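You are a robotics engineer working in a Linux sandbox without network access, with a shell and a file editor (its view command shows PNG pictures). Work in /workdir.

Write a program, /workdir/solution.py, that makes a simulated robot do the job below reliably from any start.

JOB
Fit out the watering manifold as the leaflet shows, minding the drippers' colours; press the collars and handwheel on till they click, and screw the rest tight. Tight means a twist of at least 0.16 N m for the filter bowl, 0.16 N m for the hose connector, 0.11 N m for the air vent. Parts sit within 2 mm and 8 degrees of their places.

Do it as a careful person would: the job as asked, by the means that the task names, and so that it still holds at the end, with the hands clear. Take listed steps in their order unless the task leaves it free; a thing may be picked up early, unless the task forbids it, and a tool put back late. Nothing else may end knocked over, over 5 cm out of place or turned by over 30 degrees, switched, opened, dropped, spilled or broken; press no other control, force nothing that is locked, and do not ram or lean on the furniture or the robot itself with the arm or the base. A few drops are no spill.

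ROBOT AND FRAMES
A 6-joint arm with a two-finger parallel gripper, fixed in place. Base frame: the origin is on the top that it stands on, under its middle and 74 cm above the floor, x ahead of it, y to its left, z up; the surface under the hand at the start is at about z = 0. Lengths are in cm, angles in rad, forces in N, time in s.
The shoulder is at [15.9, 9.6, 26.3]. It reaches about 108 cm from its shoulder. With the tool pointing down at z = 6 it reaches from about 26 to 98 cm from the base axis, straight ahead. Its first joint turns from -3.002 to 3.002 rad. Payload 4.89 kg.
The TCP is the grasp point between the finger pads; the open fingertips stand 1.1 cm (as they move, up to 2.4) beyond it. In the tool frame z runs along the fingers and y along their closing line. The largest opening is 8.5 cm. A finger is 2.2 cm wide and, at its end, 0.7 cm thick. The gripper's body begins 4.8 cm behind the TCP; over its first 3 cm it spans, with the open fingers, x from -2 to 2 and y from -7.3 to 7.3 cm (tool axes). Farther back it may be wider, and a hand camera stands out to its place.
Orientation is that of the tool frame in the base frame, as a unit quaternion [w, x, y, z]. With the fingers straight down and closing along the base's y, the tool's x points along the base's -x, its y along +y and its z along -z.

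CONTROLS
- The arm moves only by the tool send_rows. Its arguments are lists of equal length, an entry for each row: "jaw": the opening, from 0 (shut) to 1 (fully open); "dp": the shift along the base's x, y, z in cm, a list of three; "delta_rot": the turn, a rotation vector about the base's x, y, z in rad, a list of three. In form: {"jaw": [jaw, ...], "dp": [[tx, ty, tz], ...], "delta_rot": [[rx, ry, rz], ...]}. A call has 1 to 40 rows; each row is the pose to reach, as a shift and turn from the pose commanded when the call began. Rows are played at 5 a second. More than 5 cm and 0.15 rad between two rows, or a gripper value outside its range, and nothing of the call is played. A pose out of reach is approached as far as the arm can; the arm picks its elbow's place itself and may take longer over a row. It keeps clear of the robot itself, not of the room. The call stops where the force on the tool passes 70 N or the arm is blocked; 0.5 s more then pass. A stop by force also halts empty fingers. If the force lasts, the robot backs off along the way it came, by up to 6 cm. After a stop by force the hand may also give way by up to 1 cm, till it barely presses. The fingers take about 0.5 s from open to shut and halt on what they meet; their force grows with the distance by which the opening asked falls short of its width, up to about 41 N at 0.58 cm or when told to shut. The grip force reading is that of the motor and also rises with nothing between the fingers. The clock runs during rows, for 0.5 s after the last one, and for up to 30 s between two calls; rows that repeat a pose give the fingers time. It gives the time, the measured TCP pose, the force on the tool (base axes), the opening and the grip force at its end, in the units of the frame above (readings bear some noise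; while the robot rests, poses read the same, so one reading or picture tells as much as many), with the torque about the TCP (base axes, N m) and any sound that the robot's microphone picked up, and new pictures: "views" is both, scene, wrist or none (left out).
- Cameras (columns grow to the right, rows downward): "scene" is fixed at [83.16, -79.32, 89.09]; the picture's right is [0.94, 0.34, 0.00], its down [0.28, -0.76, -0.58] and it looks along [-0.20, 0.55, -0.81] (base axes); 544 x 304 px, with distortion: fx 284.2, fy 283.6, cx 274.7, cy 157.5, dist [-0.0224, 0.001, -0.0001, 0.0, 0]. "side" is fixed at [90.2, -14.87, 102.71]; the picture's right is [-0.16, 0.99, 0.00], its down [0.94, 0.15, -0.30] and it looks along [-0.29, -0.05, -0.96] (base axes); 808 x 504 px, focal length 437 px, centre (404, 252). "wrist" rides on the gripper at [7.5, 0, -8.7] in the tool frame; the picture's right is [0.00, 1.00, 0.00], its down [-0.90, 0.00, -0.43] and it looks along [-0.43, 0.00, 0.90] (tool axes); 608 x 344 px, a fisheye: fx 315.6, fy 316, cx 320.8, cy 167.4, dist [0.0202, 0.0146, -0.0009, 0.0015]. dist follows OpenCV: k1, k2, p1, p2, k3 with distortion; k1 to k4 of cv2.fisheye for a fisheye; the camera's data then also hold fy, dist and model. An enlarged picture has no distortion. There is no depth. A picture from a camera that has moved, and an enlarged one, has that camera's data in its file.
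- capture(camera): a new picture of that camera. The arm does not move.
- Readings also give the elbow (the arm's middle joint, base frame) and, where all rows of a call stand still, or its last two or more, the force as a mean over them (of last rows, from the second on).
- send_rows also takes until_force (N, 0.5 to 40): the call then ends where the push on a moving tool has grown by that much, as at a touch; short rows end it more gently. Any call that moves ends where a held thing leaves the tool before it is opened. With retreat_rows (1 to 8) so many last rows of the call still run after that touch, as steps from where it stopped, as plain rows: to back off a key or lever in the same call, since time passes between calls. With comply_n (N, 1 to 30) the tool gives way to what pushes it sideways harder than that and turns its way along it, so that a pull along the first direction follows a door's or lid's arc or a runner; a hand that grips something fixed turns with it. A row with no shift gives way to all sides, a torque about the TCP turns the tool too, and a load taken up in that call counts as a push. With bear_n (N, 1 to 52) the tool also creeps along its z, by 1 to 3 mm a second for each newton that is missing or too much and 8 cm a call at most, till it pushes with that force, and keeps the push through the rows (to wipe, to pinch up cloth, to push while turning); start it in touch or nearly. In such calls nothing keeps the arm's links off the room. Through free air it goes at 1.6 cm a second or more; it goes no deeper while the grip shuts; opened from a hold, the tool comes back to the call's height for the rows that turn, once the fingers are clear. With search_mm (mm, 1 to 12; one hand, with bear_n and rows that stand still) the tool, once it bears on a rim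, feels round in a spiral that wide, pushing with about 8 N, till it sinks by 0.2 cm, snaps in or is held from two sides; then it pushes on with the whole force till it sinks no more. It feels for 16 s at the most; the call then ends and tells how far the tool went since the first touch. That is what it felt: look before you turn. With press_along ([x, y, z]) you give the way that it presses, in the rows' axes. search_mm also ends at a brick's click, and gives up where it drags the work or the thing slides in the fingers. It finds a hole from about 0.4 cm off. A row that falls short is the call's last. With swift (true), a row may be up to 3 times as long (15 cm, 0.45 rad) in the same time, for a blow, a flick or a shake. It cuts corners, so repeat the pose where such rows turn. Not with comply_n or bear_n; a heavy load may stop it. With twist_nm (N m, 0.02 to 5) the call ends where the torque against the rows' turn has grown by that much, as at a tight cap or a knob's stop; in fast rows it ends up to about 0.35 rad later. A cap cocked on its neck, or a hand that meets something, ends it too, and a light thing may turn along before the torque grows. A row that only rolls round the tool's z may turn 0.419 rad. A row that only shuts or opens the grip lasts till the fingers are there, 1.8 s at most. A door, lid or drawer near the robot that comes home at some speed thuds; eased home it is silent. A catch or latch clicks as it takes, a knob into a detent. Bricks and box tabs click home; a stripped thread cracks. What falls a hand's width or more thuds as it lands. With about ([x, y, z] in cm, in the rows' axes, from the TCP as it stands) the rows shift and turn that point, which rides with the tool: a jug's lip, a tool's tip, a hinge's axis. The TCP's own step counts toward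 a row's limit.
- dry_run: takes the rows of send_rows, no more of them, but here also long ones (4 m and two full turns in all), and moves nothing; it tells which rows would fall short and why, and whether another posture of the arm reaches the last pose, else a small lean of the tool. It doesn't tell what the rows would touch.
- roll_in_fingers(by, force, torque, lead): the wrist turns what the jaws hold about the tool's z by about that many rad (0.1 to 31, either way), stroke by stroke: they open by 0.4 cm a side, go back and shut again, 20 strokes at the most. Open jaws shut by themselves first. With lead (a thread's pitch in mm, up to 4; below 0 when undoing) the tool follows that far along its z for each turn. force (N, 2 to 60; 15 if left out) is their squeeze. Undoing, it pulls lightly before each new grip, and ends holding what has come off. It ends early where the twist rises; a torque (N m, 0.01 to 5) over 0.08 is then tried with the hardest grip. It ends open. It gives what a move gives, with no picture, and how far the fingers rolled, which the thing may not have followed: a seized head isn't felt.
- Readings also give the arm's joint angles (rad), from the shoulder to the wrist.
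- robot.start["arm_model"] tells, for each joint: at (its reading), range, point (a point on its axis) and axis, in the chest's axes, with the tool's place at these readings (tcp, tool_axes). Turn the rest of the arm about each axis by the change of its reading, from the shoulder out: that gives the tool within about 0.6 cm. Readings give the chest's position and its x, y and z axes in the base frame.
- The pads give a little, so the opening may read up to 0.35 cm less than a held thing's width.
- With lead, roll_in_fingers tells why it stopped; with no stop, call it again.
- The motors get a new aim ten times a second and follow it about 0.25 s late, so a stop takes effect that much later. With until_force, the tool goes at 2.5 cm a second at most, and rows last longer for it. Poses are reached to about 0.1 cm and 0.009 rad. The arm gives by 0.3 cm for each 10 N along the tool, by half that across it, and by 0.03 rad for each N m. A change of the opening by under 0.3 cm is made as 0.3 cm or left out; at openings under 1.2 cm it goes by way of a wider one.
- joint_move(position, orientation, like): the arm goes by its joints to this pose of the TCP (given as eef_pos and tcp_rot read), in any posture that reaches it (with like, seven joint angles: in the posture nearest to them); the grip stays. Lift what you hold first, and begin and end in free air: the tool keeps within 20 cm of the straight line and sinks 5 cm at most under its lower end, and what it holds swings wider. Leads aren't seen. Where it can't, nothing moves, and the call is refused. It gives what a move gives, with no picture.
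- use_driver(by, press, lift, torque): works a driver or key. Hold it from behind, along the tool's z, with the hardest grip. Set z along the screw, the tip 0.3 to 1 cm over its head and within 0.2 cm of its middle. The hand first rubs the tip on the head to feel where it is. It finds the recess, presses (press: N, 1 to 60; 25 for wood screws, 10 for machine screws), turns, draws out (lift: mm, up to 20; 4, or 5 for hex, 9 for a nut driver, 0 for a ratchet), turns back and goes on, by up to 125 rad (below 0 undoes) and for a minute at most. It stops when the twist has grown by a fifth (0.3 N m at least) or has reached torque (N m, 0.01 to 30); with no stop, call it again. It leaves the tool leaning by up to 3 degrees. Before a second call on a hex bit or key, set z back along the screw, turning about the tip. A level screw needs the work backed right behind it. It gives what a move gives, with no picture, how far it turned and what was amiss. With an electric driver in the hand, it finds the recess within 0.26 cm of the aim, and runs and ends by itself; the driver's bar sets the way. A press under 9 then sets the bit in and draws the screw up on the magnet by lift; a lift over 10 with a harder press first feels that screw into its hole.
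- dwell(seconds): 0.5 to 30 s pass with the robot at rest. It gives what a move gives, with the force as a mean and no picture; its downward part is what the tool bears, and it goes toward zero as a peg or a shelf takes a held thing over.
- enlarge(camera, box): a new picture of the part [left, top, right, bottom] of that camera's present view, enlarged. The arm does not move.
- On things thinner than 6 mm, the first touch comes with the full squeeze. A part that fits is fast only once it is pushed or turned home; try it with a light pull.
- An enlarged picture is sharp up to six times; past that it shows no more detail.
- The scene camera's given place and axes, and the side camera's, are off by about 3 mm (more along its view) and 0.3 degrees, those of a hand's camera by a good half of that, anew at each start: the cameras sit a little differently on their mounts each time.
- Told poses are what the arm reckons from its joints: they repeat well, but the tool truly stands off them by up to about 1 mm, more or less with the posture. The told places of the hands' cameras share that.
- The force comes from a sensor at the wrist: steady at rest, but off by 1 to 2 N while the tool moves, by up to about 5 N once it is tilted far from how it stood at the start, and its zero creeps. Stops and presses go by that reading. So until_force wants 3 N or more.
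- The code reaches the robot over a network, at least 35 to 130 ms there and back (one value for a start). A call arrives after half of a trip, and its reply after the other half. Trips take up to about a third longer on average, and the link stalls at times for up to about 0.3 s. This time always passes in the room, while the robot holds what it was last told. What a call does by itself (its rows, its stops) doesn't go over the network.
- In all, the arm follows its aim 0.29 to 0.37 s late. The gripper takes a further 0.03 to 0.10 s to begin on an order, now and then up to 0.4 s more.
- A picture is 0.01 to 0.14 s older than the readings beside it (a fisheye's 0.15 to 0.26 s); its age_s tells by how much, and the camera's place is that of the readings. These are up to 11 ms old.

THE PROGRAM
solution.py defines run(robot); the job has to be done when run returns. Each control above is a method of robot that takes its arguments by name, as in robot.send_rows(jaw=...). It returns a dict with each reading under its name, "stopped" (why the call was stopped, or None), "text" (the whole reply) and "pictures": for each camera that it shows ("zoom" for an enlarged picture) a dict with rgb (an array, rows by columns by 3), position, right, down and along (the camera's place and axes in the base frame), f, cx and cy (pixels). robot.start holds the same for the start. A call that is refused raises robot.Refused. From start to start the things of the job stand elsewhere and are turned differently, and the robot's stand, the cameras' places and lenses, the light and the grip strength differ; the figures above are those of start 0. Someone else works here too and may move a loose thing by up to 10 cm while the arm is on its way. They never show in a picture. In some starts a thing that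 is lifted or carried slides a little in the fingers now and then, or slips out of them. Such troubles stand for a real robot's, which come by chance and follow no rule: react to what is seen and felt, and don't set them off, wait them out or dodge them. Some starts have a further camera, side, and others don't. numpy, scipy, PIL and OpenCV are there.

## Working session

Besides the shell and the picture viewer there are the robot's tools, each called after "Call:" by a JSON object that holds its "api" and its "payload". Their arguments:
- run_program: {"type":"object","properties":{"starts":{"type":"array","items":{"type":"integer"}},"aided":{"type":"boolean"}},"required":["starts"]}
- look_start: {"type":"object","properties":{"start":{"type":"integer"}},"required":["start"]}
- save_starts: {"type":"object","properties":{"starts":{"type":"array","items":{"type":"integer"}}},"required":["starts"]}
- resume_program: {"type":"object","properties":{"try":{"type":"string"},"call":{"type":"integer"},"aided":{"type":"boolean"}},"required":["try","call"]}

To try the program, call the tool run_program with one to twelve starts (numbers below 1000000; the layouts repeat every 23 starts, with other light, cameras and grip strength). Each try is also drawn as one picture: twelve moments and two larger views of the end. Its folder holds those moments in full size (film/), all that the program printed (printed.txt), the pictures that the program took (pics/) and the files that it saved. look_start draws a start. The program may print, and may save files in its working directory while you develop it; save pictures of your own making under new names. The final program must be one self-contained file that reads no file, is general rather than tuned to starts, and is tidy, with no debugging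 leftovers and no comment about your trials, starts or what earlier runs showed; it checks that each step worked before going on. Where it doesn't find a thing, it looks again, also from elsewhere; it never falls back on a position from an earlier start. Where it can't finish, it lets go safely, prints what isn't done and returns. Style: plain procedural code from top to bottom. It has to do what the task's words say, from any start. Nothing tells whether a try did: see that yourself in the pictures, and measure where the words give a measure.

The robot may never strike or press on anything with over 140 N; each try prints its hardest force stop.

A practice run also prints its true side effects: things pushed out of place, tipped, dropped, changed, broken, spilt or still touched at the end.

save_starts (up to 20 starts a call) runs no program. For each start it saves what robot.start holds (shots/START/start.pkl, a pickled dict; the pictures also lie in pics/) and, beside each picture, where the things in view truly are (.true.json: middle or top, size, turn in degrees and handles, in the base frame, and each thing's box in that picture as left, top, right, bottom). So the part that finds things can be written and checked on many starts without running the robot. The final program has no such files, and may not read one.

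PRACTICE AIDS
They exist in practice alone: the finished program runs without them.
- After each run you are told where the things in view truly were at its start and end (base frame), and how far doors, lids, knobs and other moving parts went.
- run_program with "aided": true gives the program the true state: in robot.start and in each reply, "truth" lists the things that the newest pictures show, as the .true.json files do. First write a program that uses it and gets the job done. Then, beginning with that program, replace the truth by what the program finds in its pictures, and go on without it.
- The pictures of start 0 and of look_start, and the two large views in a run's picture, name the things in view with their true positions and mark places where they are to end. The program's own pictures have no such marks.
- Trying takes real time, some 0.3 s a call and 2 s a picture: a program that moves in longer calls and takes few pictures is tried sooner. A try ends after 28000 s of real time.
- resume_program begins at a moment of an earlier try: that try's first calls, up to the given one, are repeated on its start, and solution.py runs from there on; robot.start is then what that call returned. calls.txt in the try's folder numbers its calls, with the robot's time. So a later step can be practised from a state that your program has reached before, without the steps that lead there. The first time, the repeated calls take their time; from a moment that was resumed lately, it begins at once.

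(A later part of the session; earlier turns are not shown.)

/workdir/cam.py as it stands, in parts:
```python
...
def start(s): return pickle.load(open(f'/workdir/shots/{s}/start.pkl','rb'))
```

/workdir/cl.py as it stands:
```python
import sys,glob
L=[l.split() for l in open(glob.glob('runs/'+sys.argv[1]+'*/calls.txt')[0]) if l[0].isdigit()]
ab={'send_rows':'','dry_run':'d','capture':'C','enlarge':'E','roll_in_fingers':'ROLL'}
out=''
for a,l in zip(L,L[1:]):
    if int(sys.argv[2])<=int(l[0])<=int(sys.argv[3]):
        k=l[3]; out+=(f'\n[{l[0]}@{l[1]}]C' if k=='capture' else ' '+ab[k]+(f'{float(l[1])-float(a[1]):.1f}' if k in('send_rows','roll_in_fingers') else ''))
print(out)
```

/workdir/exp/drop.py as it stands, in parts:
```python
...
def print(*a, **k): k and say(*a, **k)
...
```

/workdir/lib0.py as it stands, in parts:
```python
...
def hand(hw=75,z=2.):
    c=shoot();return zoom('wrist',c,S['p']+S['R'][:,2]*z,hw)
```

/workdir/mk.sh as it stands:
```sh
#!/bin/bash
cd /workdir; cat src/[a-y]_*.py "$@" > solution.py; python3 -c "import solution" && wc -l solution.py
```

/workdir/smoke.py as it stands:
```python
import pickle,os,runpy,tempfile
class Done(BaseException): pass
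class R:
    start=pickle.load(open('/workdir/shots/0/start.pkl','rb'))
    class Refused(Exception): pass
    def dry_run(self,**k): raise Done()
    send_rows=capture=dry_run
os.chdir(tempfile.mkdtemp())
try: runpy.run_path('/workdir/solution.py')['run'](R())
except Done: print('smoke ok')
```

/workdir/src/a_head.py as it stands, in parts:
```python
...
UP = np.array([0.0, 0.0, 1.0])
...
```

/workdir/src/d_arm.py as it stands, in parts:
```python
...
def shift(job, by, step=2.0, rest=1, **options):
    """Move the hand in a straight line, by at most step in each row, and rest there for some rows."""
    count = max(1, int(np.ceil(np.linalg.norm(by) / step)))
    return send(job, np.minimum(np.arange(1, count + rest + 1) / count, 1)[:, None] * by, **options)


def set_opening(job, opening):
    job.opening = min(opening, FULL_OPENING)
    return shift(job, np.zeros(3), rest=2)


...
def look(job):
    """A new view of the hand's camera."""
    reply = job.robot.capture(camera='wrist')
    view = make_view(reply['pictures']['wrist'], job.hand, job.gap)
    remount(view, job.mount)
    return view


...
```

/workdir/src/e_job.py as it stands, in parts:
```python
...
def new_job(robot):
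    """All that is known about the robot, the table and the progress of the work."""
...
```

View /workdir/pics/m.png

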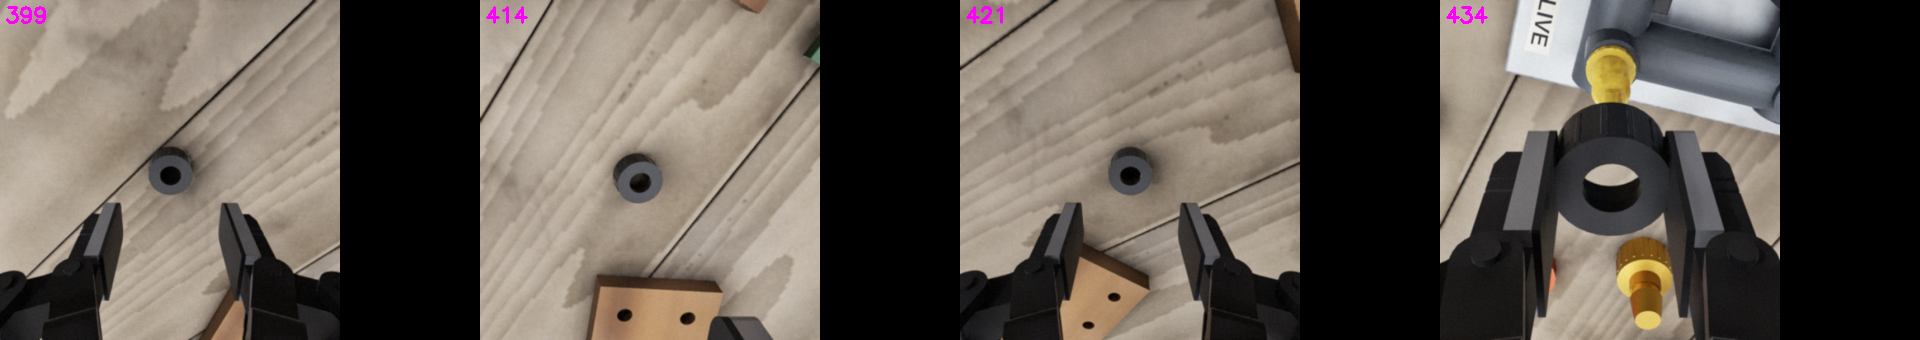

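```bash
cd /workdir && python3 cl.py 050_start1048 450 660; grep -h "gripped" runs/04[0-2]*/log.txt | python3 -c "
import sys,re,collections
d=collections.defaultdict(list)
for l in sys.stdin:
    m=re.match(r'\s*gripped (.*?) \[(.*?)\] gap (\S+) (\S+) \[(.*?)\] tilt (\S+)',l)
    d[(m[1].split()[-1],abs(float(m[6]))>0.1)].append((float(m[5].split()[2]),float(m[6])))
for k in sorted(d): print(k,len(d[k]),sorted(d[k])[-6:],sorted(d[k])[0])
"; grep -h -A2 "gripped filter seal" runs/042_start1025/log.txt
```

```text
[450@704.5]C E 1.4 3.1 1.4 1.5 d 3.3
[458@715.8]C 2.5
[460@718.3]C E 1.5 1.0 1.0 2.1 ROLL63.8 ROLL20.1 1.2 2.1
[470@811.3]C E d 2.1 1.4
[475@815.6]C E 1.3 3.1 1.4 1.5 d 3.0
[483@826.5]C 2.5
[485@829.1]C E 1.2 1.0 1.1 1.0 1.1 3.5 2.2 2.8 3.3 1.5 1.8 d 1.1 1.4 1.1 6.2 4.0 2.2 2.2 1.4
[507@869.7]C E d 2.7 1.4
[512@876.0]C E 3.4 1.0 1.1 1.0 1.4 1.5 d 4.6 4.4 1.4 1.7 d 1.2 1.3
[528@901.4]C E 1.4 3.3 1.0 1.1 1.6 1.4 d 3.1
[538@914.7]C 1.8
[540@916.5]C E 1.4 1.1 1.0 1.0 1.1 2.4 2.5 2.1 3.9 1.4 1.6
[553@936.3]C E 1.7 d 3.6 1.3
[559@945.5]C E 1.4 1.0 1.0 1.1 3.2 1.1 1.0 1.1 1.0 1.1 1.6 1.4 d 4.9 3.9 1.4 1.7 d 2.7 1.2
[581@978.4]C E 3.6 1.0 1.1 1.0 1.1 1.0 1.5 1.4 d 2.8
[593@993.5]C 1.9
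[595@995.4]C E 1.2 1.0 1.1 1.0 1.1 3.9 2.7 1.4 1.9
[606@1011.0]C E d 2.5 1.4
[611@1017.6]C E 1.2 1.1 3.2 1.1 1.0 1.5 1.4 d 4.9 3.8 1.5 1.8 d 1.8 1.3
[628@1044.5]C E 1.3 1.0 3.3 1.0 1.0 1.1 1.0 1.1 1.4 1.5 d 3.3
[642@1061.9]C E 1.5 1.1 1.0 1.1 1.0 4.6 2.8 ROLL76.4 1.5 2.2
[654@1155.5]C E d 1.8 1.5
[659@1159.8]C
('bowl', False) 23 [(0.87, 0.01), (0.97, 0.0), (0.98, 0.0), (1.1, 0.0), (1.62, 0.0), (2.2, 0.0)] (-0.5, 0.0)
('bowl', True) 13 [(0.84, 0.49), (0.86, 0.48), (1.26, 0.8), (1.85, 0.96), (2.27, 0.8), (11.55, 0.75)] (-2.53, 0.64)
('collar', False) 143 [(1.38, 0.0), (1.48, 0.01), (1.6, 0.0), (1.64, 0.0), (1.8, 0.01), (3.59, 0.01)] (-0.66, 0.01)
('collar', True) 8 [(-0.39, 0.8), (0.17, 0.32), (0.33, 0.32), (0.46, 0.48), (0.56, 0.16), (0.58, 0.17)] (-0.96, 0.64)
('connector', False) 26 [(0.82, 0.01), (0.83, 0.0), (0.87, 0.01), (0.95, 0.0), (0.96, 0.0), (1.02, 0.0)] (-0.69, 0.0)
('connector', True) 6 [(-0.72, 0.16), (-0.19, 0.16), (0.27, 0.16), (0.44, 0.16), (0.66, 0.16), (1.0, 0.16)] (-0.72, 0.16)
('dripper', False) 138 [(1.17, 0.01), (1.24, 0.0), (1.27, 0.01), (1.5, 0.0), (1.55, 0.0), (1.83, 0.0)] (-0.73, 0.0)
('dripper', True) 5 [(-0.52, 0.8), (-0.37, 0.8), (0.54, 0.16), (0.6, 0.81), (6.01, 0.17)] (-0.52, 0.8)
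('handwheel', False) 24 [(0.86, 0.0), (1.0, 0.01), (1.0, 0.01), (1.1, 0.0), (1.21, 0.0), (1.28, 0.0)] (-0.66, 0.01)
('handwheel', True) 11 [(-0.03, 0.16), (0.32, 0.33), (0.42, 0.31), (0.86, 0.32), (1.46, 0.32), (2.62, 0.16)] (-2.31, 0.96)
('screen', False) 22 [(0.79, 0.01), (0.82, 0.0), (0.95, 0.01), (1.0, 0.0), (1.1, 0.0), (1.13, 0.01)] (-0.64, 0.01)
('screen', True) 8 [(0.11, 0.16), (0.18, 0.32), (0.74, 0.32), (0.78, 0.32), (1.53, 0.32), (2.17, 0.55)] (-0.03, 0.33)
('seal', False) 23 [(1.51, 0.01), (1.69, 0.0), (1.78, 0.0), (1.87, 0.01), (1.94, 0.0), (2.24, 0.0)] (-0.21, 0.01)
('seal', True) 7 [(1.22, 0.16), (1.32, 0.16), (1.72, 0.16), (1.74, 0.15), (2.12, 0.33), (2.81, 0.16)] (0.49, 0.16)
('vent', False) 23 [(0.86, 0.0), (0.9, 0.01), (0.93, 0.0), (1.0, 0.01), (1.02, 0.0), (1.2, 0.0)] (-0.85, 0.0)
('vent', True) 12 [(0.41, 0.47), (0.46, 0.31), (0.52, 0.16), (0.87, 0.16), (1.09, 0.48), (1.6, 0.32)] (-0.99, 0.48)
  gripped filter seal [ 85.593 -47.554  -0.   ] gap 2.83 4.2 [ 0.71 -0.67  1.32] tilt 0.16 axis [ 0.162 -0.004 -0.987] 1.421
  lifted 2.79 [-0.898  0.     2.599] -0.16 True 3
  set down [ 45.032 -18.083  -0.188] lean 0.0 tilt 0.16 low -0.2 0.0
--
  gripped filter seal [ 44.963 -18.077  -0.   ] gap 2.79 4.7 [ 0.73 -0.66  1.94] tilt 0.0 axis [-0.002  0.002 -1.   ] 1.573
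  lifted 2.79 [-0.026 -0.     2.51 ] 0.0 True 0
  seat [ 71.097 -28.367   0.   ] 0.57 [-0.029 -0.031 -0.   ] 0.66
```

```bash
cd /workdir && cat src_bak49/[a-y]_*.py > solution.py && python3 smoke.py | tail -1
```

```text
smoke ok
```

Call:
{"api": "run_program", "payload": {"starts": [1048]}}

```text
start 1048: the program ran to its end; ended at 1109 s after 625 calls; force stops 0; side effects: none; picture: runs/057_start1048/film.png
truly, at the start (base frame, cm): watering manifold middle [66.5, -30.5, 3.4], turned -32.0 degrees; blue dripper middle [56.7, 1.6, 2.7], turned -18.0 degrees; yellow dripper middle [52.7, 2.9, 2.7], turned -18.0 degrees; red dripper middle [48.7, 4.2, 2.7], turned -18.0 degrees; red dripper middle [50.1, 8.4, 2.7], turned -18.0 degrees; blue dripper middle [58.0, 5.8, 2.7], turned -18.0 degrees; yellow dripper middle [54.0, 7.1, 2.7], turned -18.0 degrees; filter seal middle [85.5, -47.5, 0.4], turned -66.0 degrees; filter screen middle [96.4, -31.1, 2.5], turned -39.0 degrees; locking collar middle [35.6, -2.6, 0.8], turned -52.0 degrees; locking collar middle [50.7, -16.5, 0.8], turned -73.0 degrees; locking collar middle [43.6, -30.6, 0.8], turned -27.0 degrees; locking collar middle [37.9, 2.4, 0.8], turned -57.0 degrees; locking collar middle [42.8, -11.9, 0.8], turned -12.0 degrees; locking collar middle [48.0, -6.2, 0.8], turned -27.0 degrees; filter bowl middle [95.8, -42.4, 3.9], turned -41.0 degrees
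truly, at the end (base frame, cm): watering manifold middle [66.5, -30.4, 3.4], turned -31.0 degrees; blue dripper middle [55.7, -27.9, 5.7], turned -50.0 degrees; yellow dripper middle [59.3, -30.0, 5.7], turned -50.0 degrees; red dripper middle [66.5, -34.4, 5.7], turned -50.0 degrees; red dripper middle [62.9, -32.2, 5.7], turned -49.0 degrees; blue dripper middle [70.1, -36.6, 5.7], turned -50.0 degrees; yellow dripper middle [73.6, -38.8, 5.7], turned -50.0 degrees; filter seal middle [71.1, -28.4, 5.2], turned -64.0 degrees; filter screen middle [71.1, -28.4, 7.9], turned 8.0 degrees; locking collar middle [73.7, -38.8, 4.6], turned -53.0 degrees; locking collar middle [62.9, -32.2, 4.6], turned -75.0 degrees; locking collar middle [59.3, -30.0, 4.6], turned -36.0 degrees; locking collar middle [70.1, -36.6, 4.6], turned -74.0 degrees; locking collar middle [66.5, -34.4, 4.6], turned -4.0 degrees; locking collar middle [55.8, -27.8, 4.6], turned -44.0 degrees; filter bowl middle [71.1, -28.3, 7.5], turned -44.0 degrees
Setback: the hose connector has slid in the fingers.
The manifold is fitted out.
calls 625 time 1109.1
```

```bash
cd /workdir; grep -B6 -A6 "passed its limit" runs/051*/log.txt | cut -c1-220
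```

```text
grep: runs/051*/log.txt: No such file or directory
```

```bash
cd /workdir && cat > exp/close.py <<'P'


def run(robot):
    job = new_job(robot)
    job.opening = 4.62
    print(job.hand[1], job.gap, job.force)
    look(job)
    for k in range(3):
        r = set_opening(job, 0); print(r['stopped'], r['time_s'], job.hand[1], job.gap, job.force)
        set_opening(job, 4.62)
P
./mk.sh exp/close.py
```

```text
2048 solution.py
```

Call:
{"api": "resume_program", "payload": {"try": "050_start1048", "call": 362}}

```text
start 1048: the program ran to its end; ended at 504 s after 7 calls; force stops 0; side effects: none; picture: runs/058_start1048/film.png
truly, at the start (base frame, cm): watering manifold middle [66.5, -30.5, 3.4], turned -32.0 degrees; blue dripper middle [56.7, 1.6, 2.7], turned -18.0 degrees; yellow dripper middle [52.7, 2.9, 2.7], turned -18.0 degrees; red dripper middle [48.7, 4.2, 2.7], turned -18.0 degrees; red dripper middle [50.1, 8.4, 2.7], turned -18.0 degrees; blue dripper middle [58.0, 5.8, 2.7], turned -18.0 degrees; yellow dripper middle [54.0, 7.1, 2.7], turned -18.0 degrees; filter seal middle [85.5, -47.5, 0.4], turned -66.0 degrees; filter screen middle [96.4, -31.1, 2.5], turned -39.0 degrees; locking collar middle [35.6, -2.6, 0.8], turned -52.0 degrees; locking collar middle [50.7, -16.5, 0.8], turned -73.0 degrees; locking collar middle [43.6, -30.6, 0.8], turned -27.0 degrees; locking collar middle [37.9, 2.4, 0.8], turned -57.0 degrees; locking collar middle [42.8, -11.9, 0.8], turned -12.0 degrees; locking collar middle [48.0, -6.2, 0.8], turned -27.0 degrees; filter bowl middle [95.8, -42.4, 3.9], turned -41.0 degrees
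truly, at the end (base frame, cm): watering manifold middle [66.5, -30.5, 3.4], turned -32.0 degrees; blue dripper middle [55.7, -27.9, 5.7], turned -51.0 degrees; yellow dripper middle [59.4, -30.1, 5.7], turned -50.0 degrees; red dripper middle [66.5, -34.5, 5.7], turned -49.0 degrees; red dripper middle [62.9, -32.3, 5.7], turned -48.0 degrees; blue dripper middle [70.0, -36.7, 5.7], turned -50.0 degrees; yellow dripper middle [73.6, -38.9, 5.7], turned -50.0 degrees; filter seal middle [85.5, -47.5, 0.4], turned -66.0 degrees; filter screen middle [96.4, -31.1, 2.5], turned -39.0 degrees; locking collar middle [39.1, 6.7, 0.8], turned -54.0 degrees; locking collar middle [62.9, -32.3, 4.6], turned -75.0 degrees; locking collar middle [59.3, -30.1, 4.6], turned -37.0 degrees; locking collar middle [70.1, -36.7, 4.6], turned -74.0 degrees; locking collar middle [66.5, -34.5, 4.6], turned -5.0 degrees; locking collar middle [55.8, -27.9, 4.6], turned -44.0 degrees; filter bowl middle [95.8, -42.4, 3.9], turned -41.0 degrees
[35.76 -2.7   2.84] 4.67 [ 0.3 -0.1  0.5]
None 496.5 [35.76 -2.7   2.84] 0.0 [ 0.3  -0.05  0.48]
None 499.7 [35.76 -2.7   2.84] 0.0 [ 0.27 -0.04  0.51]
None 502.8 [35.76 -2.7   2.84] 0.0 [ 0.35 -0.07  0.51]
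```

```bash
cd /workdir && cat > exp/weigh.py <<'P'


def run(robot):
    job = new_job(robot)
    print(job.hand[1], job.gap, job.force, robot.start.get('stopped'))
    if job.hand[1][1] < 0: return
    job.opening = 6.5
    set_opening(job, 0); print('shut', job.hand[1], job.gap, job.force)
    for k in range(4):
        r = shift(job, (0.4 if k < 2 else 0.7) * UP, 0.4, rest=3); print(job.hand[1][2], job.gap, job.force, r['wrist_force'], r['moment'])
P
./mk.sh exp/weigh.py; python3 cl.py 050_start1054 613 631
```

```text
2048 solution.py

[613@1129.0]C E 1.3 1.2 1.1 1.2 1.1 3.2 1.2 1.1 1.2 1.1 1.2 1.6 1.8 d 1.9
[630@1150.0]C d
```

Call:
{"api": "resume_program", "payload": {"try": "050_start1048", "call": 536}}

```text
start 1048: the program ran to its end; ended at 910 s after 0 calls; force stops 1, the hardest at 78 N; side effects: none; picture: runs/059_start1048/film.png
truly, at the start (base frame, cm): watering manifold middle [66.5, -30.5, 3.4], turned -32.0 degrees; blue dripper middle [56.7, 1.6, 2.7], turned -18.0 degrees; yellow dripper middle [52.7, 2.9, 2.7], turned -18.0 degrees; red dripper middle [48.7, 4.2, 2.7], turned -18.0 degrees; red dripper middle [50.1, 8.4, 2.7], turned -18.0 degrees; blue dripper middle [58.0, 5.8, 2.7], turned -18.0 degrees; yellow dripper middle [54.0, 7.1, 2.7], turned -18.0 degrees; filter seal middle [85.5, -47.5, 0.4], turned -66.0 degrees; filter screen middle [96.4, -31.1, 2.5], turned -39.0 degrees; locking collar middle [35.6, -2.6, 0.8], turned -52.0 degrees; locking collar middle [50.7, -16.5, 0.8], turned -73.0 degrees; locking collar middle [43.6, -30.6, 0.8], turned -27.0 degrees; locking collar middle [37.9, 2.4, 0.8], turned -57.0 degrees; locking collar middle [42.8, -11.9, 0.8], turned -12.0 degrees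; locking collar middle [48.0, -6.2, 0.8], turned -27.0 degrees; filter bowl middle [95.8, -42.4, 3.9], turned -41.0 degrees
truly, at the end (base frame, cm): watering manifold middle [66.5, -30.5, 3.4], turned -32.0 degrees; blue dripper middle [55.7, -27.9, 5.7], turned -51.0 degrees; yellow dripper middle [59.4, -30.1, 5.7], turned -50.0 degrees; red dripper middle [66.4, -34.5, 5.7], turned -49.0 degrees; red dripper middle [62.9, -32.3, 5.7], turned -48.0 degrees; blue dripper middle [70.0, -36.7, 5.7], turned -50.0 degrees; yellow dripper middle [73.6, -38.9, 5.7], turned -50.0 degrees; filter seal middle [86.7, -48.7, 0.4], turned -64.0 degrees; filter screen middle [96.4, -31.1, 2.5], turned -39.0 degrees; locking collar middle [73.6, -38.9, 4.6], turned -88.0 degrees; locking collar middle [62.9, -32.3, 4.6], turned -75.0 degrees; locking collar middle [59.3, -30.1, 4.6], turned -37.0 degrees; locking collar middle [70.1, -36.7, 4.6], turned -74.0 degrees; locking collar middle [66.5, -34.5, 4.6], turned -5.0 degrees; locking collar middle [55.8, -27.8, 4.6], turned -44.0 degrees; filter bowl middle [95.8, -42.4, 3.9], turned -41.0 degrees
[ 44.97 -17.97   4.85] 2.72 [-0.1  0.3 -0.2] None
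```

```bash
cd /workdir && ls && wc -l src/*.py && cat mk.sh final.sh rs.sh && cat src/a_head.py
```

```text
ba.py
ba1.py
ba2.py
bench.pkl
cam.py
cl.py
dev.py
devextra.py
exp
final.sh
final_049.py
k0.py
lg.sh
lib0.py
lint.py
mk.sh
mo.py
mont.py
ov.py
pics
rows.pkl
rs.sh
runs
shots
smoke.py
solution.py
src
src_bak40
src_bak49
start0
t1.py
t10.py
t11.py
t12.py
t13.py
t14.py
t15.py
t16.py
t17.py
t18.py
t19.py
t2.py
t20.py
t21.py
t22.py
t23.py
t24.py
t25.py
t26.py
t27.py
t28.py
t29.py
t3.py
t30.py
t31.py
t32.py
t33.py
t34.py
t35.py
t36.py
t37.py
t38.py
t4.py
t5.py
t6.py
t7.py
t8.py
t9.py
var.sh
   122 src/a_head.py
   447 src/b_vision.py
   219 src/c_parts.py
   427 src/d_arm.py
   797 src/e_job.py
    26 src/f_dbg.py
  2038 total
#!/bin/bash
cd /workdir; cat src/[a-y]_*.py "$@" > solution.py; python3 -c "import solution" && wc -l solution.py
#!/bin/bash
# build the program without any debugging line
cd /workdir; cat src/[a-y]_*.py | grep -v '#dbg' | python3 -c "
import sys,re
s=sys.stdin.read()
s=re.sub(r'\n{4,}','\n\n\n',s).rstrip()+'\n'
open('solution.py','w').write(s)"; python3 -c "import solution" && wc -l solution.py
#!/bin/bash
# rs.sh RUN CALL [extra]: build solution.py to resume from a saved state
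cd /workdir; ./mk.sh $3
python3 - "$1" "$2" <<'P'
import sys,base64,glob
f=glob.glob(f'/workdir/runs/{sys.argv[1]}*/**/state_{sys.argv[2]}.pkl',recursive=True)[0]
s=open('/workdir/solution.py').read().replace('STATE = None',"STATE = '%s'"%base64.b64encode(open(f,'rb').read()).decode())
open('/workdir/solution.py','w').write(s); print(f)
P
"""Fit out the watering manifold in the order that its leaflet shows.

Lengths are in cm, angles in rad, forces in N. A pose is a pair (rotation matrix, origin). Every
part is a solid of revolution, which is found by its colour and then measured by fitting its
outline to the edges in a picture of the hand's camera.
"""
from types import SimpleNamespace as Record

import cv2
import numpy as np

np.set_printoptions(precision=3, suppress=True, linewidth=200)  #dbg
def log(*a): print(*a, file=open('log.txt', 'a'))  #dbg
UP = np.array([0.0, 0.0, 1.0])
LEVEL = np.eye(3)

# ---------------------------------------------------------------------------------------------
# The kit

# Profiles as (radius, height) from the foot upward: the outside, then the bore.
SHAPES = {
    'dripper': ([(.45, 0), (.45, 1.0), (.86, 1.02), (.86, 1.28), (.62, 1.3), (.62, 2.9), (.46, 3.11),
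                 (.24, 3.11), (.24, 3.52), (.34, 3.61), (.2, 4.21)], []),
    'collar': ([(1.41, 0), (1.41, 1.6)], [(1.11, 0), (1.11, 1.3), (.69, 1.3), (.69, 1.6)]),
    'hose connector': ([(1.4, 0), (1.4, 1.6), (.8, 1.7), (.8, 2.4), (.65, 2.42), (.65, 2.74),
                        (.8, 2.8), (.61, 4.01)], [(1.0, 0), (1.0, 1.2), (0, 1.2)]),
    'air vent': ([(1.26, 0), (1.26, 2.4), (1.01, 2.8), (.4, 2.9), (.4, 3.3)], [(.7, 0), (.7, 1.2), (0, 1.2)]),
    'handwheel': ([(1.1, 0), (1.1, 1.4), (1.8, 1.4), (1.8, 2.3), (1.6, 2.51)], [(.45, 0), (.45, 1.2), (0, 1.2)]),
    'filter seal': ([(1.9, 0), (1.9, .8)], [(1.38, 0), (1.26, .12), (1.26, .68), (1.38, .8)]),
    'filter screen': ([(1.21, 0), (1.21, .8), (1.16, .8), (1.16, 4.2), (1.21, 4.2), (1.21, 5.0)],
                      [(.86, 0), (.75, .11), (.75, 4.89), (.86, 5.0)]),
    'filter bowl': ([(2.59, 0), (2.59, 1.6), (2.4, 1.62), (2.41, 7.29), (2.2, 7.75)], [(2.1, 0), (2.1, 7), (0, 7)]),
    'port': ([(1.04, 3.4), (1.04, 4.42), (.94, 4.58)], [(.5, 3.4), (.5, 4.48), (.61, 4.58)]),
    'inlet': ([(1.3, 3.0), (1.3, 3.7), (.9, 3.7), (.83, 5.0)], []),
    'valve': ([(1.29, 3.0), (1.29, 3.98), (1.21, 4.08), (.4, 4.1), (.4, 5.16), (.3, 5.26)], []),
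    'head': ([(2.61, 3.0), (2.61, 3.45), (2.0, 3.5), (2.0, 4.65), (1.18, 4.7), (1.18, 5.25), (.7, 5.35),
              (.7, 6.6), (.55, 6.77)], []),
    'vent stub': ([(1.0, 3.3), (1.0, 3.75), (.62, 3.78), (.53, 4.85)], []),
    'pipe': ([(1.2, 0), (1.2, 8.3)], []),
}
# The corners of each profile that show as an edge.
RIMS = {
    'dripper': [0, 2, 3, 4, 5, 6, 9, 10], 'collar': [0, 1, 2, 4, 5], 'hose connector': [0, 1, 2, 6, 7, 8],
    'air vent': [0, 1, 2, 3, 4, 5], 'handwheel': [0, 2, 3, 4, 5], 'filter seal': [0, 1, 3, 4, 5],
    'filter screen': [0, 1, 4, 5, 7, 8], 'filter bowl': [0, 1, 2, 3, 4, 5], 'port': [1, 2, 4], 'inlet': [1, 3],
    'valve': [1, 4, 5], 'head': [1, 2, 3, 4, 5, 6, 7, 8], 'vent stub': [1, 3],
}
REVERSIBLE = ('filter seal', 'filter screen')

# The manifold's frame: x runs along its ports from MINT to OLIVE, y away from the labels.
PORTS = [(-10.5 + 4.2 * k, -3.4) for k in range(6)]
INLET, VALVE, HEAD, VENT = (-10.5, 4.0), (-4.6, 4.0), (2.8, 4.22), (10.5, 4.01)
FITTINGS = [('port', at) for at in PORTS] + [('inlet', INLET), ('valve', VALVE), ('head', HEAD),
                                             ('vent stub', VENT)]
PIPES = ([((x, -3.4), 0) for x in (-12.45, -4.15, 4.15)] + [((x, 4), 0) for x in (-11.7, -4, 3.4)]
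         + [((10.5, -3.8), np.pi / 2)])    # where each length of pipe begins, and its yaw
CLIPS = [(-8.4, -3.4), (8.4, -3.4), (-7.35, 4), (7.35, 4)]
BOARD = (13.45, 7.35, 1.1)                 # half length, half width and height of its base
LEAFLET = (21.0, 29.7, 0.52, 0.8)          # half width, length, lean and height of the lower edge

RACK = (0.6, 1.6, 3.4)                     # height of a dripper's foot and of the top, radius around a hole

# For each kind of part: its shape, how many there are, and its colour against the table's wood: the
# hue in degrees (None for grey), how far that may be off, its strength, least and greatest brightness.
KINDS = {
    'blue dripper': ('dripper', 2, (231, 30, 50, -170, 30)),
    'yellow dripper': ('dripper', 2, (84, 25, 45, -120, 50)),
    'red dripper': ('dripper', 2, (0, 20, 55, -170, 30)),
    'collar': ('collar', 6, (None, 0, 0, -400, -8)),
    'hose connector': ('hose connector', 1, (72, 30, 30, -140, 60)),
    'air vent': ('air vent', 1, (None, 0, 0, -45, 120)),
    'handwheel': ('handwheel', 1, (153, 35, 22, -140, 60)),
    'filter seal': ('filter seal', 1, (21, 19, 28, -130, 40)),
    'filter screen': ('filter screen', 1, (None, 0, 0, -90, 120)),
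    'filter bowl': ('filter bowl', 1, (224, 35, 15, -70, 90)),
}
SURE = 0.6                                 # the merit of a close view's fit from which a part counts as found
DRIPPER_COLOURS = ['blue', 'yellow', 'red', 'red', 'blue', 'yellow']       # from MINT to OLIVE

# How each shape is held: the height of the middle of the grip, how far the fingertips reach below
# that, and the width there.
GRIPS = {
    'dripper': (2.2, .72, 1.24), 'collar': (1.0, .55, 2.82), 'hose connector': (1.0, .55, 2.78),
    'air vent': (1.6, .8, 2.48), 'handwheel': (1.85, .85, 3.56), 'filter seal': (.5, .28, 3.76),
    'filter screen': (4.2, 1.0, 2.38), 'filter bowl': (5.4, 1.2, 4.76),
}
SEAL_SQUEEZED = 2.7                        # the opening that holds the soft seal
SEAL_ASTRIDE = 1.8                         # the opening that goes round the seal's wall
# For each shape, heights of its foot: at home, where it comes to rest before it is made fast, on
# the last rim that it could catch on, and when it just passes over its seat.
SEATS = {
    'dripper': (3.6, 3.6, 4.6, 4.6), 'collar': (3.8, 3.92, 4.6, 7.8), 'hose connector': (3.8, 4.42, 5.0, 5.0),
    'air vent': (3.8, 4.42, 4.9, 4.9), 'handwheel': (4.0, 4.12, 5.3, 5.3), 'filter seal': (4.8, 5.1, 5.4, 6.8),
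    'filter screen': (5.4, 5.4, 6.8, 6.8), 'filter bowl': (3.6, 4.25, 4.8, 10.4),
}
# For each shape that is pressed home: the forces to try, and the opening that sets the fingertips on its top.
PRESSING = {
    'dripper': ((20,), 0), 'collar': ((16, 24, 32), 1.7), 'handwheel': ((16, 24, 32), 1.5),
    'filter seal': ((16, 26), 2.7), 'filter screen': ((20,), 1.5),
}
SNAPPING = ('collar', 'handwheel')
TIGHT = {'hose connector': 0.16, 'air vent': 0.11, 'filter bowl': 0.16}      # N m
STEPS = ([(f'{colour} dripper', port) for colour, port in zip(DRIPPER_COLOURS, PORTS)]
         + [('collar', port) for port in PORTS]
         + [('hose connector', INLET), ('air vent', VENT), ('handwheel', VALVE), ('filter seal', HEAD),
            ('filter screen', HEAD), ('filter bowl', HEAD)])

# ---------------------------------------------------------------------------------------------
# The robot, with all joints at zero

JOINT_POINTS = np.array([[6, 0, 26.3], [6, 13.8, 26.3], [6, .7, 68.8], [6, .7, 108], [6, 13.4, 108], [16, 23.4, 108]])
JOINT_AXES = np.array([[0, 0, 1], [0, 1, 0], [0, 1, 0], [0, -1, 0], [-1, 0, 0], [0, 1, 0]], float)
JOINT_LIMITS = np.array([[-2.9, -1.6, 0.4, -1.11, -2.9, -2.95], [2.9, 1.9, 2.74, 4.7, 2.9, 2.95]])
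TOOL_AT_ZERO = (np.array([[-1, 0, 0], [0, 0, 1], [0, 1, 0]], float), np.array([16, 37.6, 108]))
CAMERA_AT = np.array([7.48, 0.09, -8.77])
FULL_OPENING = 8.5
STAND_OFF = 5.5                            # from where the hand goes straight in to a part
MOST_TRIES = 3                             # at a seat, before the part is put down and taken anew


class Setback(Exception):
    """A step did not go as intended; the text says what was seen or felt."""
```

```bash
cd /workdir && cat src/c_parts.py
```

```text
# ---------------------------------------------------------------------------------------------
# Finding the parts

def ramp(values, zero, one):
    return np.clip((values - zero) / (one - zero), 0, 1)


def likeness(view, kind):
    """How much each pixel has the colour of this kind of part, from 0 to 1."""
    if kind in view.colours:
        return view.colours[kind]
    hue, spread, strength, darkest, brightest = KINDS[kind][2]
    tone = view.tone - view.wood
    red, yellow, bright = tone[..., 0] - tone[..., 1], tone[..., 1] - tone[..., 2], tone.mean(2)
    lit = ramp(bright, darkest - 20, darkest + 5) * ramp(bright, brightest + 10, brightest - 20)
    chroma, warmth = np.hypot(red, yellow), view.wood[0] - view.wood[2]
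    if hue is None:
        shade = np.clip(-0.15 * bright, 0, 16)         # wood is that much warmer where it is darker
        colour = ramp(shade - red - yellow, 3, 9) * ramp(chroma - warmth, 30, 15)
    else:
        off = np.abs(wrap(np.arctan2(yellow, red) - np.radians(hue))) / np.radians(spread)
        colour = ramp(off, 1.1, 0.6) * ramp(chroma / strength, 0.35, 0.9) * ramp(chroma / strength, 5, 3.5)
    view.colours[kind] = (lit * colour).astype(np.float32)
    return view.colours[kind]


def skin(shape):
    """Points spread over the outside of a solid."""
    heights = np.linspace(RACK[1] - RACK[0] + 0.1 if shape == 'dripper' else 0.02, height_of(shape) - 0.02, 9)
    a, z = (grid.ravel() for grid in np.meshgrid(np.linspace(0, 2 * np.pi, 16, endpoint=False), heights))
    r = radii_at(SHAPES[shape][0], z)
    return np.c_[r * np.cos(a), r * np.sin(a), z]


def coverage(view, image, shape, pose):
    """How well the image's bright patch matches the silhouette of a solid, from -1 to 1."""
    points = skin(shape)
    seen = in_sight(view, to_world(pose, points))
    if seen.mean() < 0.6:
        return 0.0
    inner = points * [0.86, 0.86, 0.9] + 0.05 * height_of(shape) * UP
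    inside = sample(image, project(view, to_world(pose, inner[seen]))[None]).mean()
    hull = cv2.convexHull(project(view, to_world(pose, points)).astype(np.float32))[:, 0]
    rim, along = polygon_points(hull, 1.5)
    rim = rim + along[:, ::-1] * [1, -1] * (1.5 + 0.3 * pixels_per_cm(view, pose[1]))
    return float(inside - sample(image, rim[None]).mean())


def patches(view, image, middle, span, z, radius):
    """The places at height z, within a square, where the image has a bright patch of that radius."""
    steps = np.arange(-span, span, 0.25)
    plane = np.stack(np.meshgrid(steps + middle[0], steps + middle[1], [z]), -1)[:, :, 0]
    flat = sample(image, project(view, plane))
    blobs = cv2.GaussianBlur(flat, (0, 0), 2.8 * radius) - cv2.GaussianBlur(flat, (0, 0), 7 * radius)
    peaks = (blobs == cv2.dilate(blobs, np.ones((9, 9)))) & (blobs > 0.1)
    places = plane[peaks][np.argsort(-blobs[peaks])]
    return places[in_sight(view, places)]


def middle_of(shape, pose):
    return to_world(pose, height_of(shape) / 2 * UP)


def size_of(shape):
    """The diameter of the ball round a solid."""
    return 2 * np.linalg.norm(np.array(SHAPES[shape][0]) - [0, height_of(shape) / 2], axis=1).max()


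def pointing(shape, middle, axis):
    """The pose of a solid with this middle and this axis."""
    across = np.cross(axis, LEVEL[np.argmin(np.abs(axis))])
    return np.c_[unit(across), np.cross(axis, unit(across)), axis], middle - height_of(shape) / 2 * axis


def lowest_point(shape, pose):
    """The height of a solid's lowest point."""
    r, z = np.array(SHAPES[shape][0]).T
    return pose[1][2] + (z * pose[0][2, 2] - r * np.sin(lean_of(pose))).min()


def colour_patches(view, image, shape, middle, span, z, hidden):
    """The places at height z, within a square and not hidden, where the image has a patch of a part's size."""
    places = patches(view, image, middle, span, z, radius_of(shape))
    return places[distances(np.linspace(places, np.tile(view.pose[1], (len(places), 1)), 60), hidden).min(0) > 0]


def make_part(kind, pose, merit):
    """A loose part as it has been seen; merit tells how well it has matched the pictures."""
    return Record(kind=kind, shape=KINDS[kind][0], pose=pose, merit=merit)


def best_first(parts):
    return sorted(parts, key=lambda part: -part.merit)


def shifted(view, kind, pose, spans, screens=()):
    """The part that best fits a view once it is shifted by up to spans along the base's axes."""
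    shape, frame, spans = KINDS[kind][0], (LEVEL, pose[1]), np.r_[spans, 0, 0, 0]
    model = make_model([(shape, relative(frame, pose))], [(other, relative(frame, place)) for other, place in screens])
    frame, quality = fit([view], slide(view, frame, model, spans), model, spans / 2, (3, 2, 1.5))
    pose = pose[0], frame[1]
    return make_part(kind, pose, quality + 0.3 * coverage(view, likeness(view, kind), shape, pose))


def spot(view, kind, middle, span, hidden):
    """What looks like parts of one kind that stand upright within a square: drippers in their rack,
    the others on the table."""
    shape = KINDS[kind][0]
    image, height, floor = likeness(view, kind), height_of(shape), RACK[0] * (shape == 'dripper')
    found = []
    for place in colour_patches(view, image, shape, middle, span, floor + 0.6 * height, hidden)[:20]:
        if coverage(view, image, shape, standing(place, floor)) > 0.05:
            away = 0.05 * height * unit(on_table(place - view.pose[1]))
            poses = [standing(place + k * away, floor) for k in range(-4, 3)]
            found.append(shifted(view, kind, max(poses, key=lambda p: coverage(view, image, shape, p)), (0.6, 0.6, 0)))
    return found


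def evidence(view, kind, shrink):
    """Nine shrunk pictures: how clearly an edge runs near each pixel in each of eight directions, and
    how much the pixel has a part's colour; each against its surroundings."""
    pixels = np.dstack(np.meshgrid(*(np.arange(size) for size in view.size)))
    near = np.ones((int(2.5 * shrink) | 1,) * 2)
    layers = [cv2.dilate(edge_strength(view, pixels, np.array([[np.cos(a), np.sin(a)]])).astype(np.float32), near)
              for a in np.arange(8) * np.pi / 8] + [likeness(view, kind)]
    layers = [cv2.resize(layer, None, fx=1 / shrink, fy=1 / shrink, interpolation=cv2.INTER_AREA) for layer in layers]
    return np.array([layer - cv2.blur(layer, (width, width)) for layer, width in zip(layers, [13] * 8 + [81])])


def attitude_scores(view, kind, point, axes, middles):
    """How well a close view matches a part, for each direction of its axis and each place of its middle
    near a point. For each direction, the part's outline and colour are laid over the view at all shifts."""
    shape, nominal = KINDS[kind][0], np.r_[point[:2], 2.0]
    model, core = make_model([(shape, standing((0, 0)))]), 0.85 * skin(shape)[::7] + 0.075 * height_of(shape) * UP
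    shrink = pixels_per_cm(view, nominal) * size_of(shape) / 40
    layers = np.pad(evidence(view, kind, shrink), ((0, 0), (40, 40), (40, 40)))
    cells = np.clip(np.rint((project(view, middles) + 0.5) / shrink - 0.5).astype(int), 0, layers.shape[1] - 81)
    low, extent = cells.min(0), np.ptp(cells, axis=0) + 1
    windows = np.lib.stride_tricks.sliding_window_view(layers, extent[::-1], (1, 2))
    zoom = np.rint(14 * to_local(view.pose, nominal)[2] / to_local(view.pose, middles)[:, 2]).astype(int)
    zooms, zoom = np.unique(zoom, return_inverse=True)
    bare = Record(**{**vars(view), 'hand': None, 'size': (3000, 3000)})
    scores = np.zeros((len(axes), len(middles)), np.float32)
    for k, axis in enumerate(axes):
        pose = pointing(shape, nominal, axis)
        points, tangents = visible_edges(bare, pose, model)
        if len(points) < 8:
            continue
        keep = np.linspace(0, len(points) - 1, 60).astype(int)
        pixels, _, normals = picture_normals(view, points[keep], tangents[keep])
        pixels = np.vstack([pixels, project(view, to_world(pose, core))]) - project(view, nominal)
        layer = np.r_[np.rint(np.arctan2(normals[:, 1], normals[:, 0]) * 8 / np.pi).astype(int) % 8, [8] * len(core)]
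        x, y = (np.clip(np.rint(pixels / shrink * zooms[:, None, None] / 14), -40, 40).astype(int) + 40 + low).T
        scores[k] = windows[layer[:, None], y, x].mean(0)[zoom, cells[:, 1] - low[1], cells[:, 0] - low[0]]
    return scores


def rough_poses(views, kind, point, blocks):
    """The poses near a point, in any attitude and close to some support, in which a part best matches
    several close views."""
    shape = KINDS[kind][0]
    size, bore = size_of(shape), min([r for r, _ in SHAPES[shape][1]] or [0])
    across, heights = np.arange(-3, 3.01, size / 30), np.arange(0.4, 7.5, size / 30)
    middles = np.stack(np.meshgrid(point[0] + across, point[1] + across, heights), -1).reshape(-1, 3)
    room = np.minimum(distances(middles, blocks), middles[:, 2])
    middles = middles[(room > 0.25 - 1.2 * bore) & (room < size / 2 + 0.3)]
    if len(middles) == 0:
        return [standing(point)]
    rise, around = np.linspace(-1, 1, 400), np.arange(400) * 2.39996
    axes = np.c_[np.sqrt(1 - rise ** 2) * np.cos(around), np.sqrt(1 - rise ** 2) * np.sin(around), rise]
    axes = axes[200:] if shape in REVERSIBLE else axes
    scores = sum(attitude_scores(view, kind, point, axes, middles) for view in views)
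    best, found = scores.argmax(1), []
    for k in np.argsort(-scores.max(1)):
        if all(axes[k] @ axis < 0.9 or np.linalg.norm(middles[best[k]] - middle) > 0.8 for middle, axis in found):
            found.append((middles[best[k]], axes[k]))
    return [pointing(shape, middle, axis) for middle, axis in found[:6]]


def flipped(shape, pose):
    return pointing(shape, middle_of(shape, pose), -pose[0][:, 2])


def refine(job, views, kind, pose, screens):
    """Fit a part's pose freely to several close views, from a pose that may be some millimetres off.
    A pose that sinks into the manifold loses merit."""
    shape = KINDS[kind][0]
    for reaches in ((8, 7, 6, 5), (5, 5, 4, 4), (3, 3, 2.5)):
        model = make_model([(shape, standing((0, 0)))], [(other, relative(pose, place)) for other, place in screens])
        pose, quality = fit(views, pose, model, (0.3, 0.3, 0.3, 0.2, 0.2, 0), reaches, height_of(shape) / 2 * UP)
    colour = np.mean([coverage(view, likeness(view, kind), shape, pose) for view in views])
    core = 0.75 * to_world(pose, skin(shape)) + 0.25 * middle_of(shape, pose)
    sunk = -distances(core, manifold_obstacles(job)).min()
    return make_part(kind, pose, quality + 0.3 * colour - 0.4 * ramp(sunk, 0.12, 0.33))


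def solids_near(job, point):
    """The known solids that may hide something at this point."""
    solids = manifold_solids(job) + [(part.shape, part.pose) for part in job.loose]
    return [(shape, pose) for shape, pose in solids if np.linalg.norm(middle_of(shape, pose) - point) < 9]


def locate(job, views, kind, point, guesses=()):
    """The part of this kind that several close views show near a point, in whatever attitude."""
    shape, screens = KINDS[kind][0], solids_near(job, point)
    poses = rough_poses(views, kind, point, obstacles(job)) + list(guesses)
    seats = [on_seat(job, at, SEATS[shape][1]) for step, at in STEPS[len(job.fitted):] if step == kind]
    poses += [pose for pose in seats if np.linalg.norm((pose[1] - point)[:2]) < 3]
    best = best_first(refine(job, views, kind, pose, screens) for pose in poses)[0].pose
    part = best_first(refine(job, views, kind, pose, screens) for pose in (best, flipped(shape, best)))[0]
    if shape in REVERSIBLE and lean_of(part.pose) > np.pi / 2:
        part.pose = flipped(shape, part.pose)
    on_board = (np.abs(to_local(job.manifold, middle_of(shape, part.pose))[:2]) < BOARD[:2]).all()
    above = lowest_point(shape, part.pose) - BOARD[2] * on_board
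    sight = np.mean([unit(part.pose[1] - view.pose[1]) for view in views], 0)
    part.pose = part.pose[0], part.pose[1] - sight / sight[2] * above * (abs(above) < 0.25)
    return part
```

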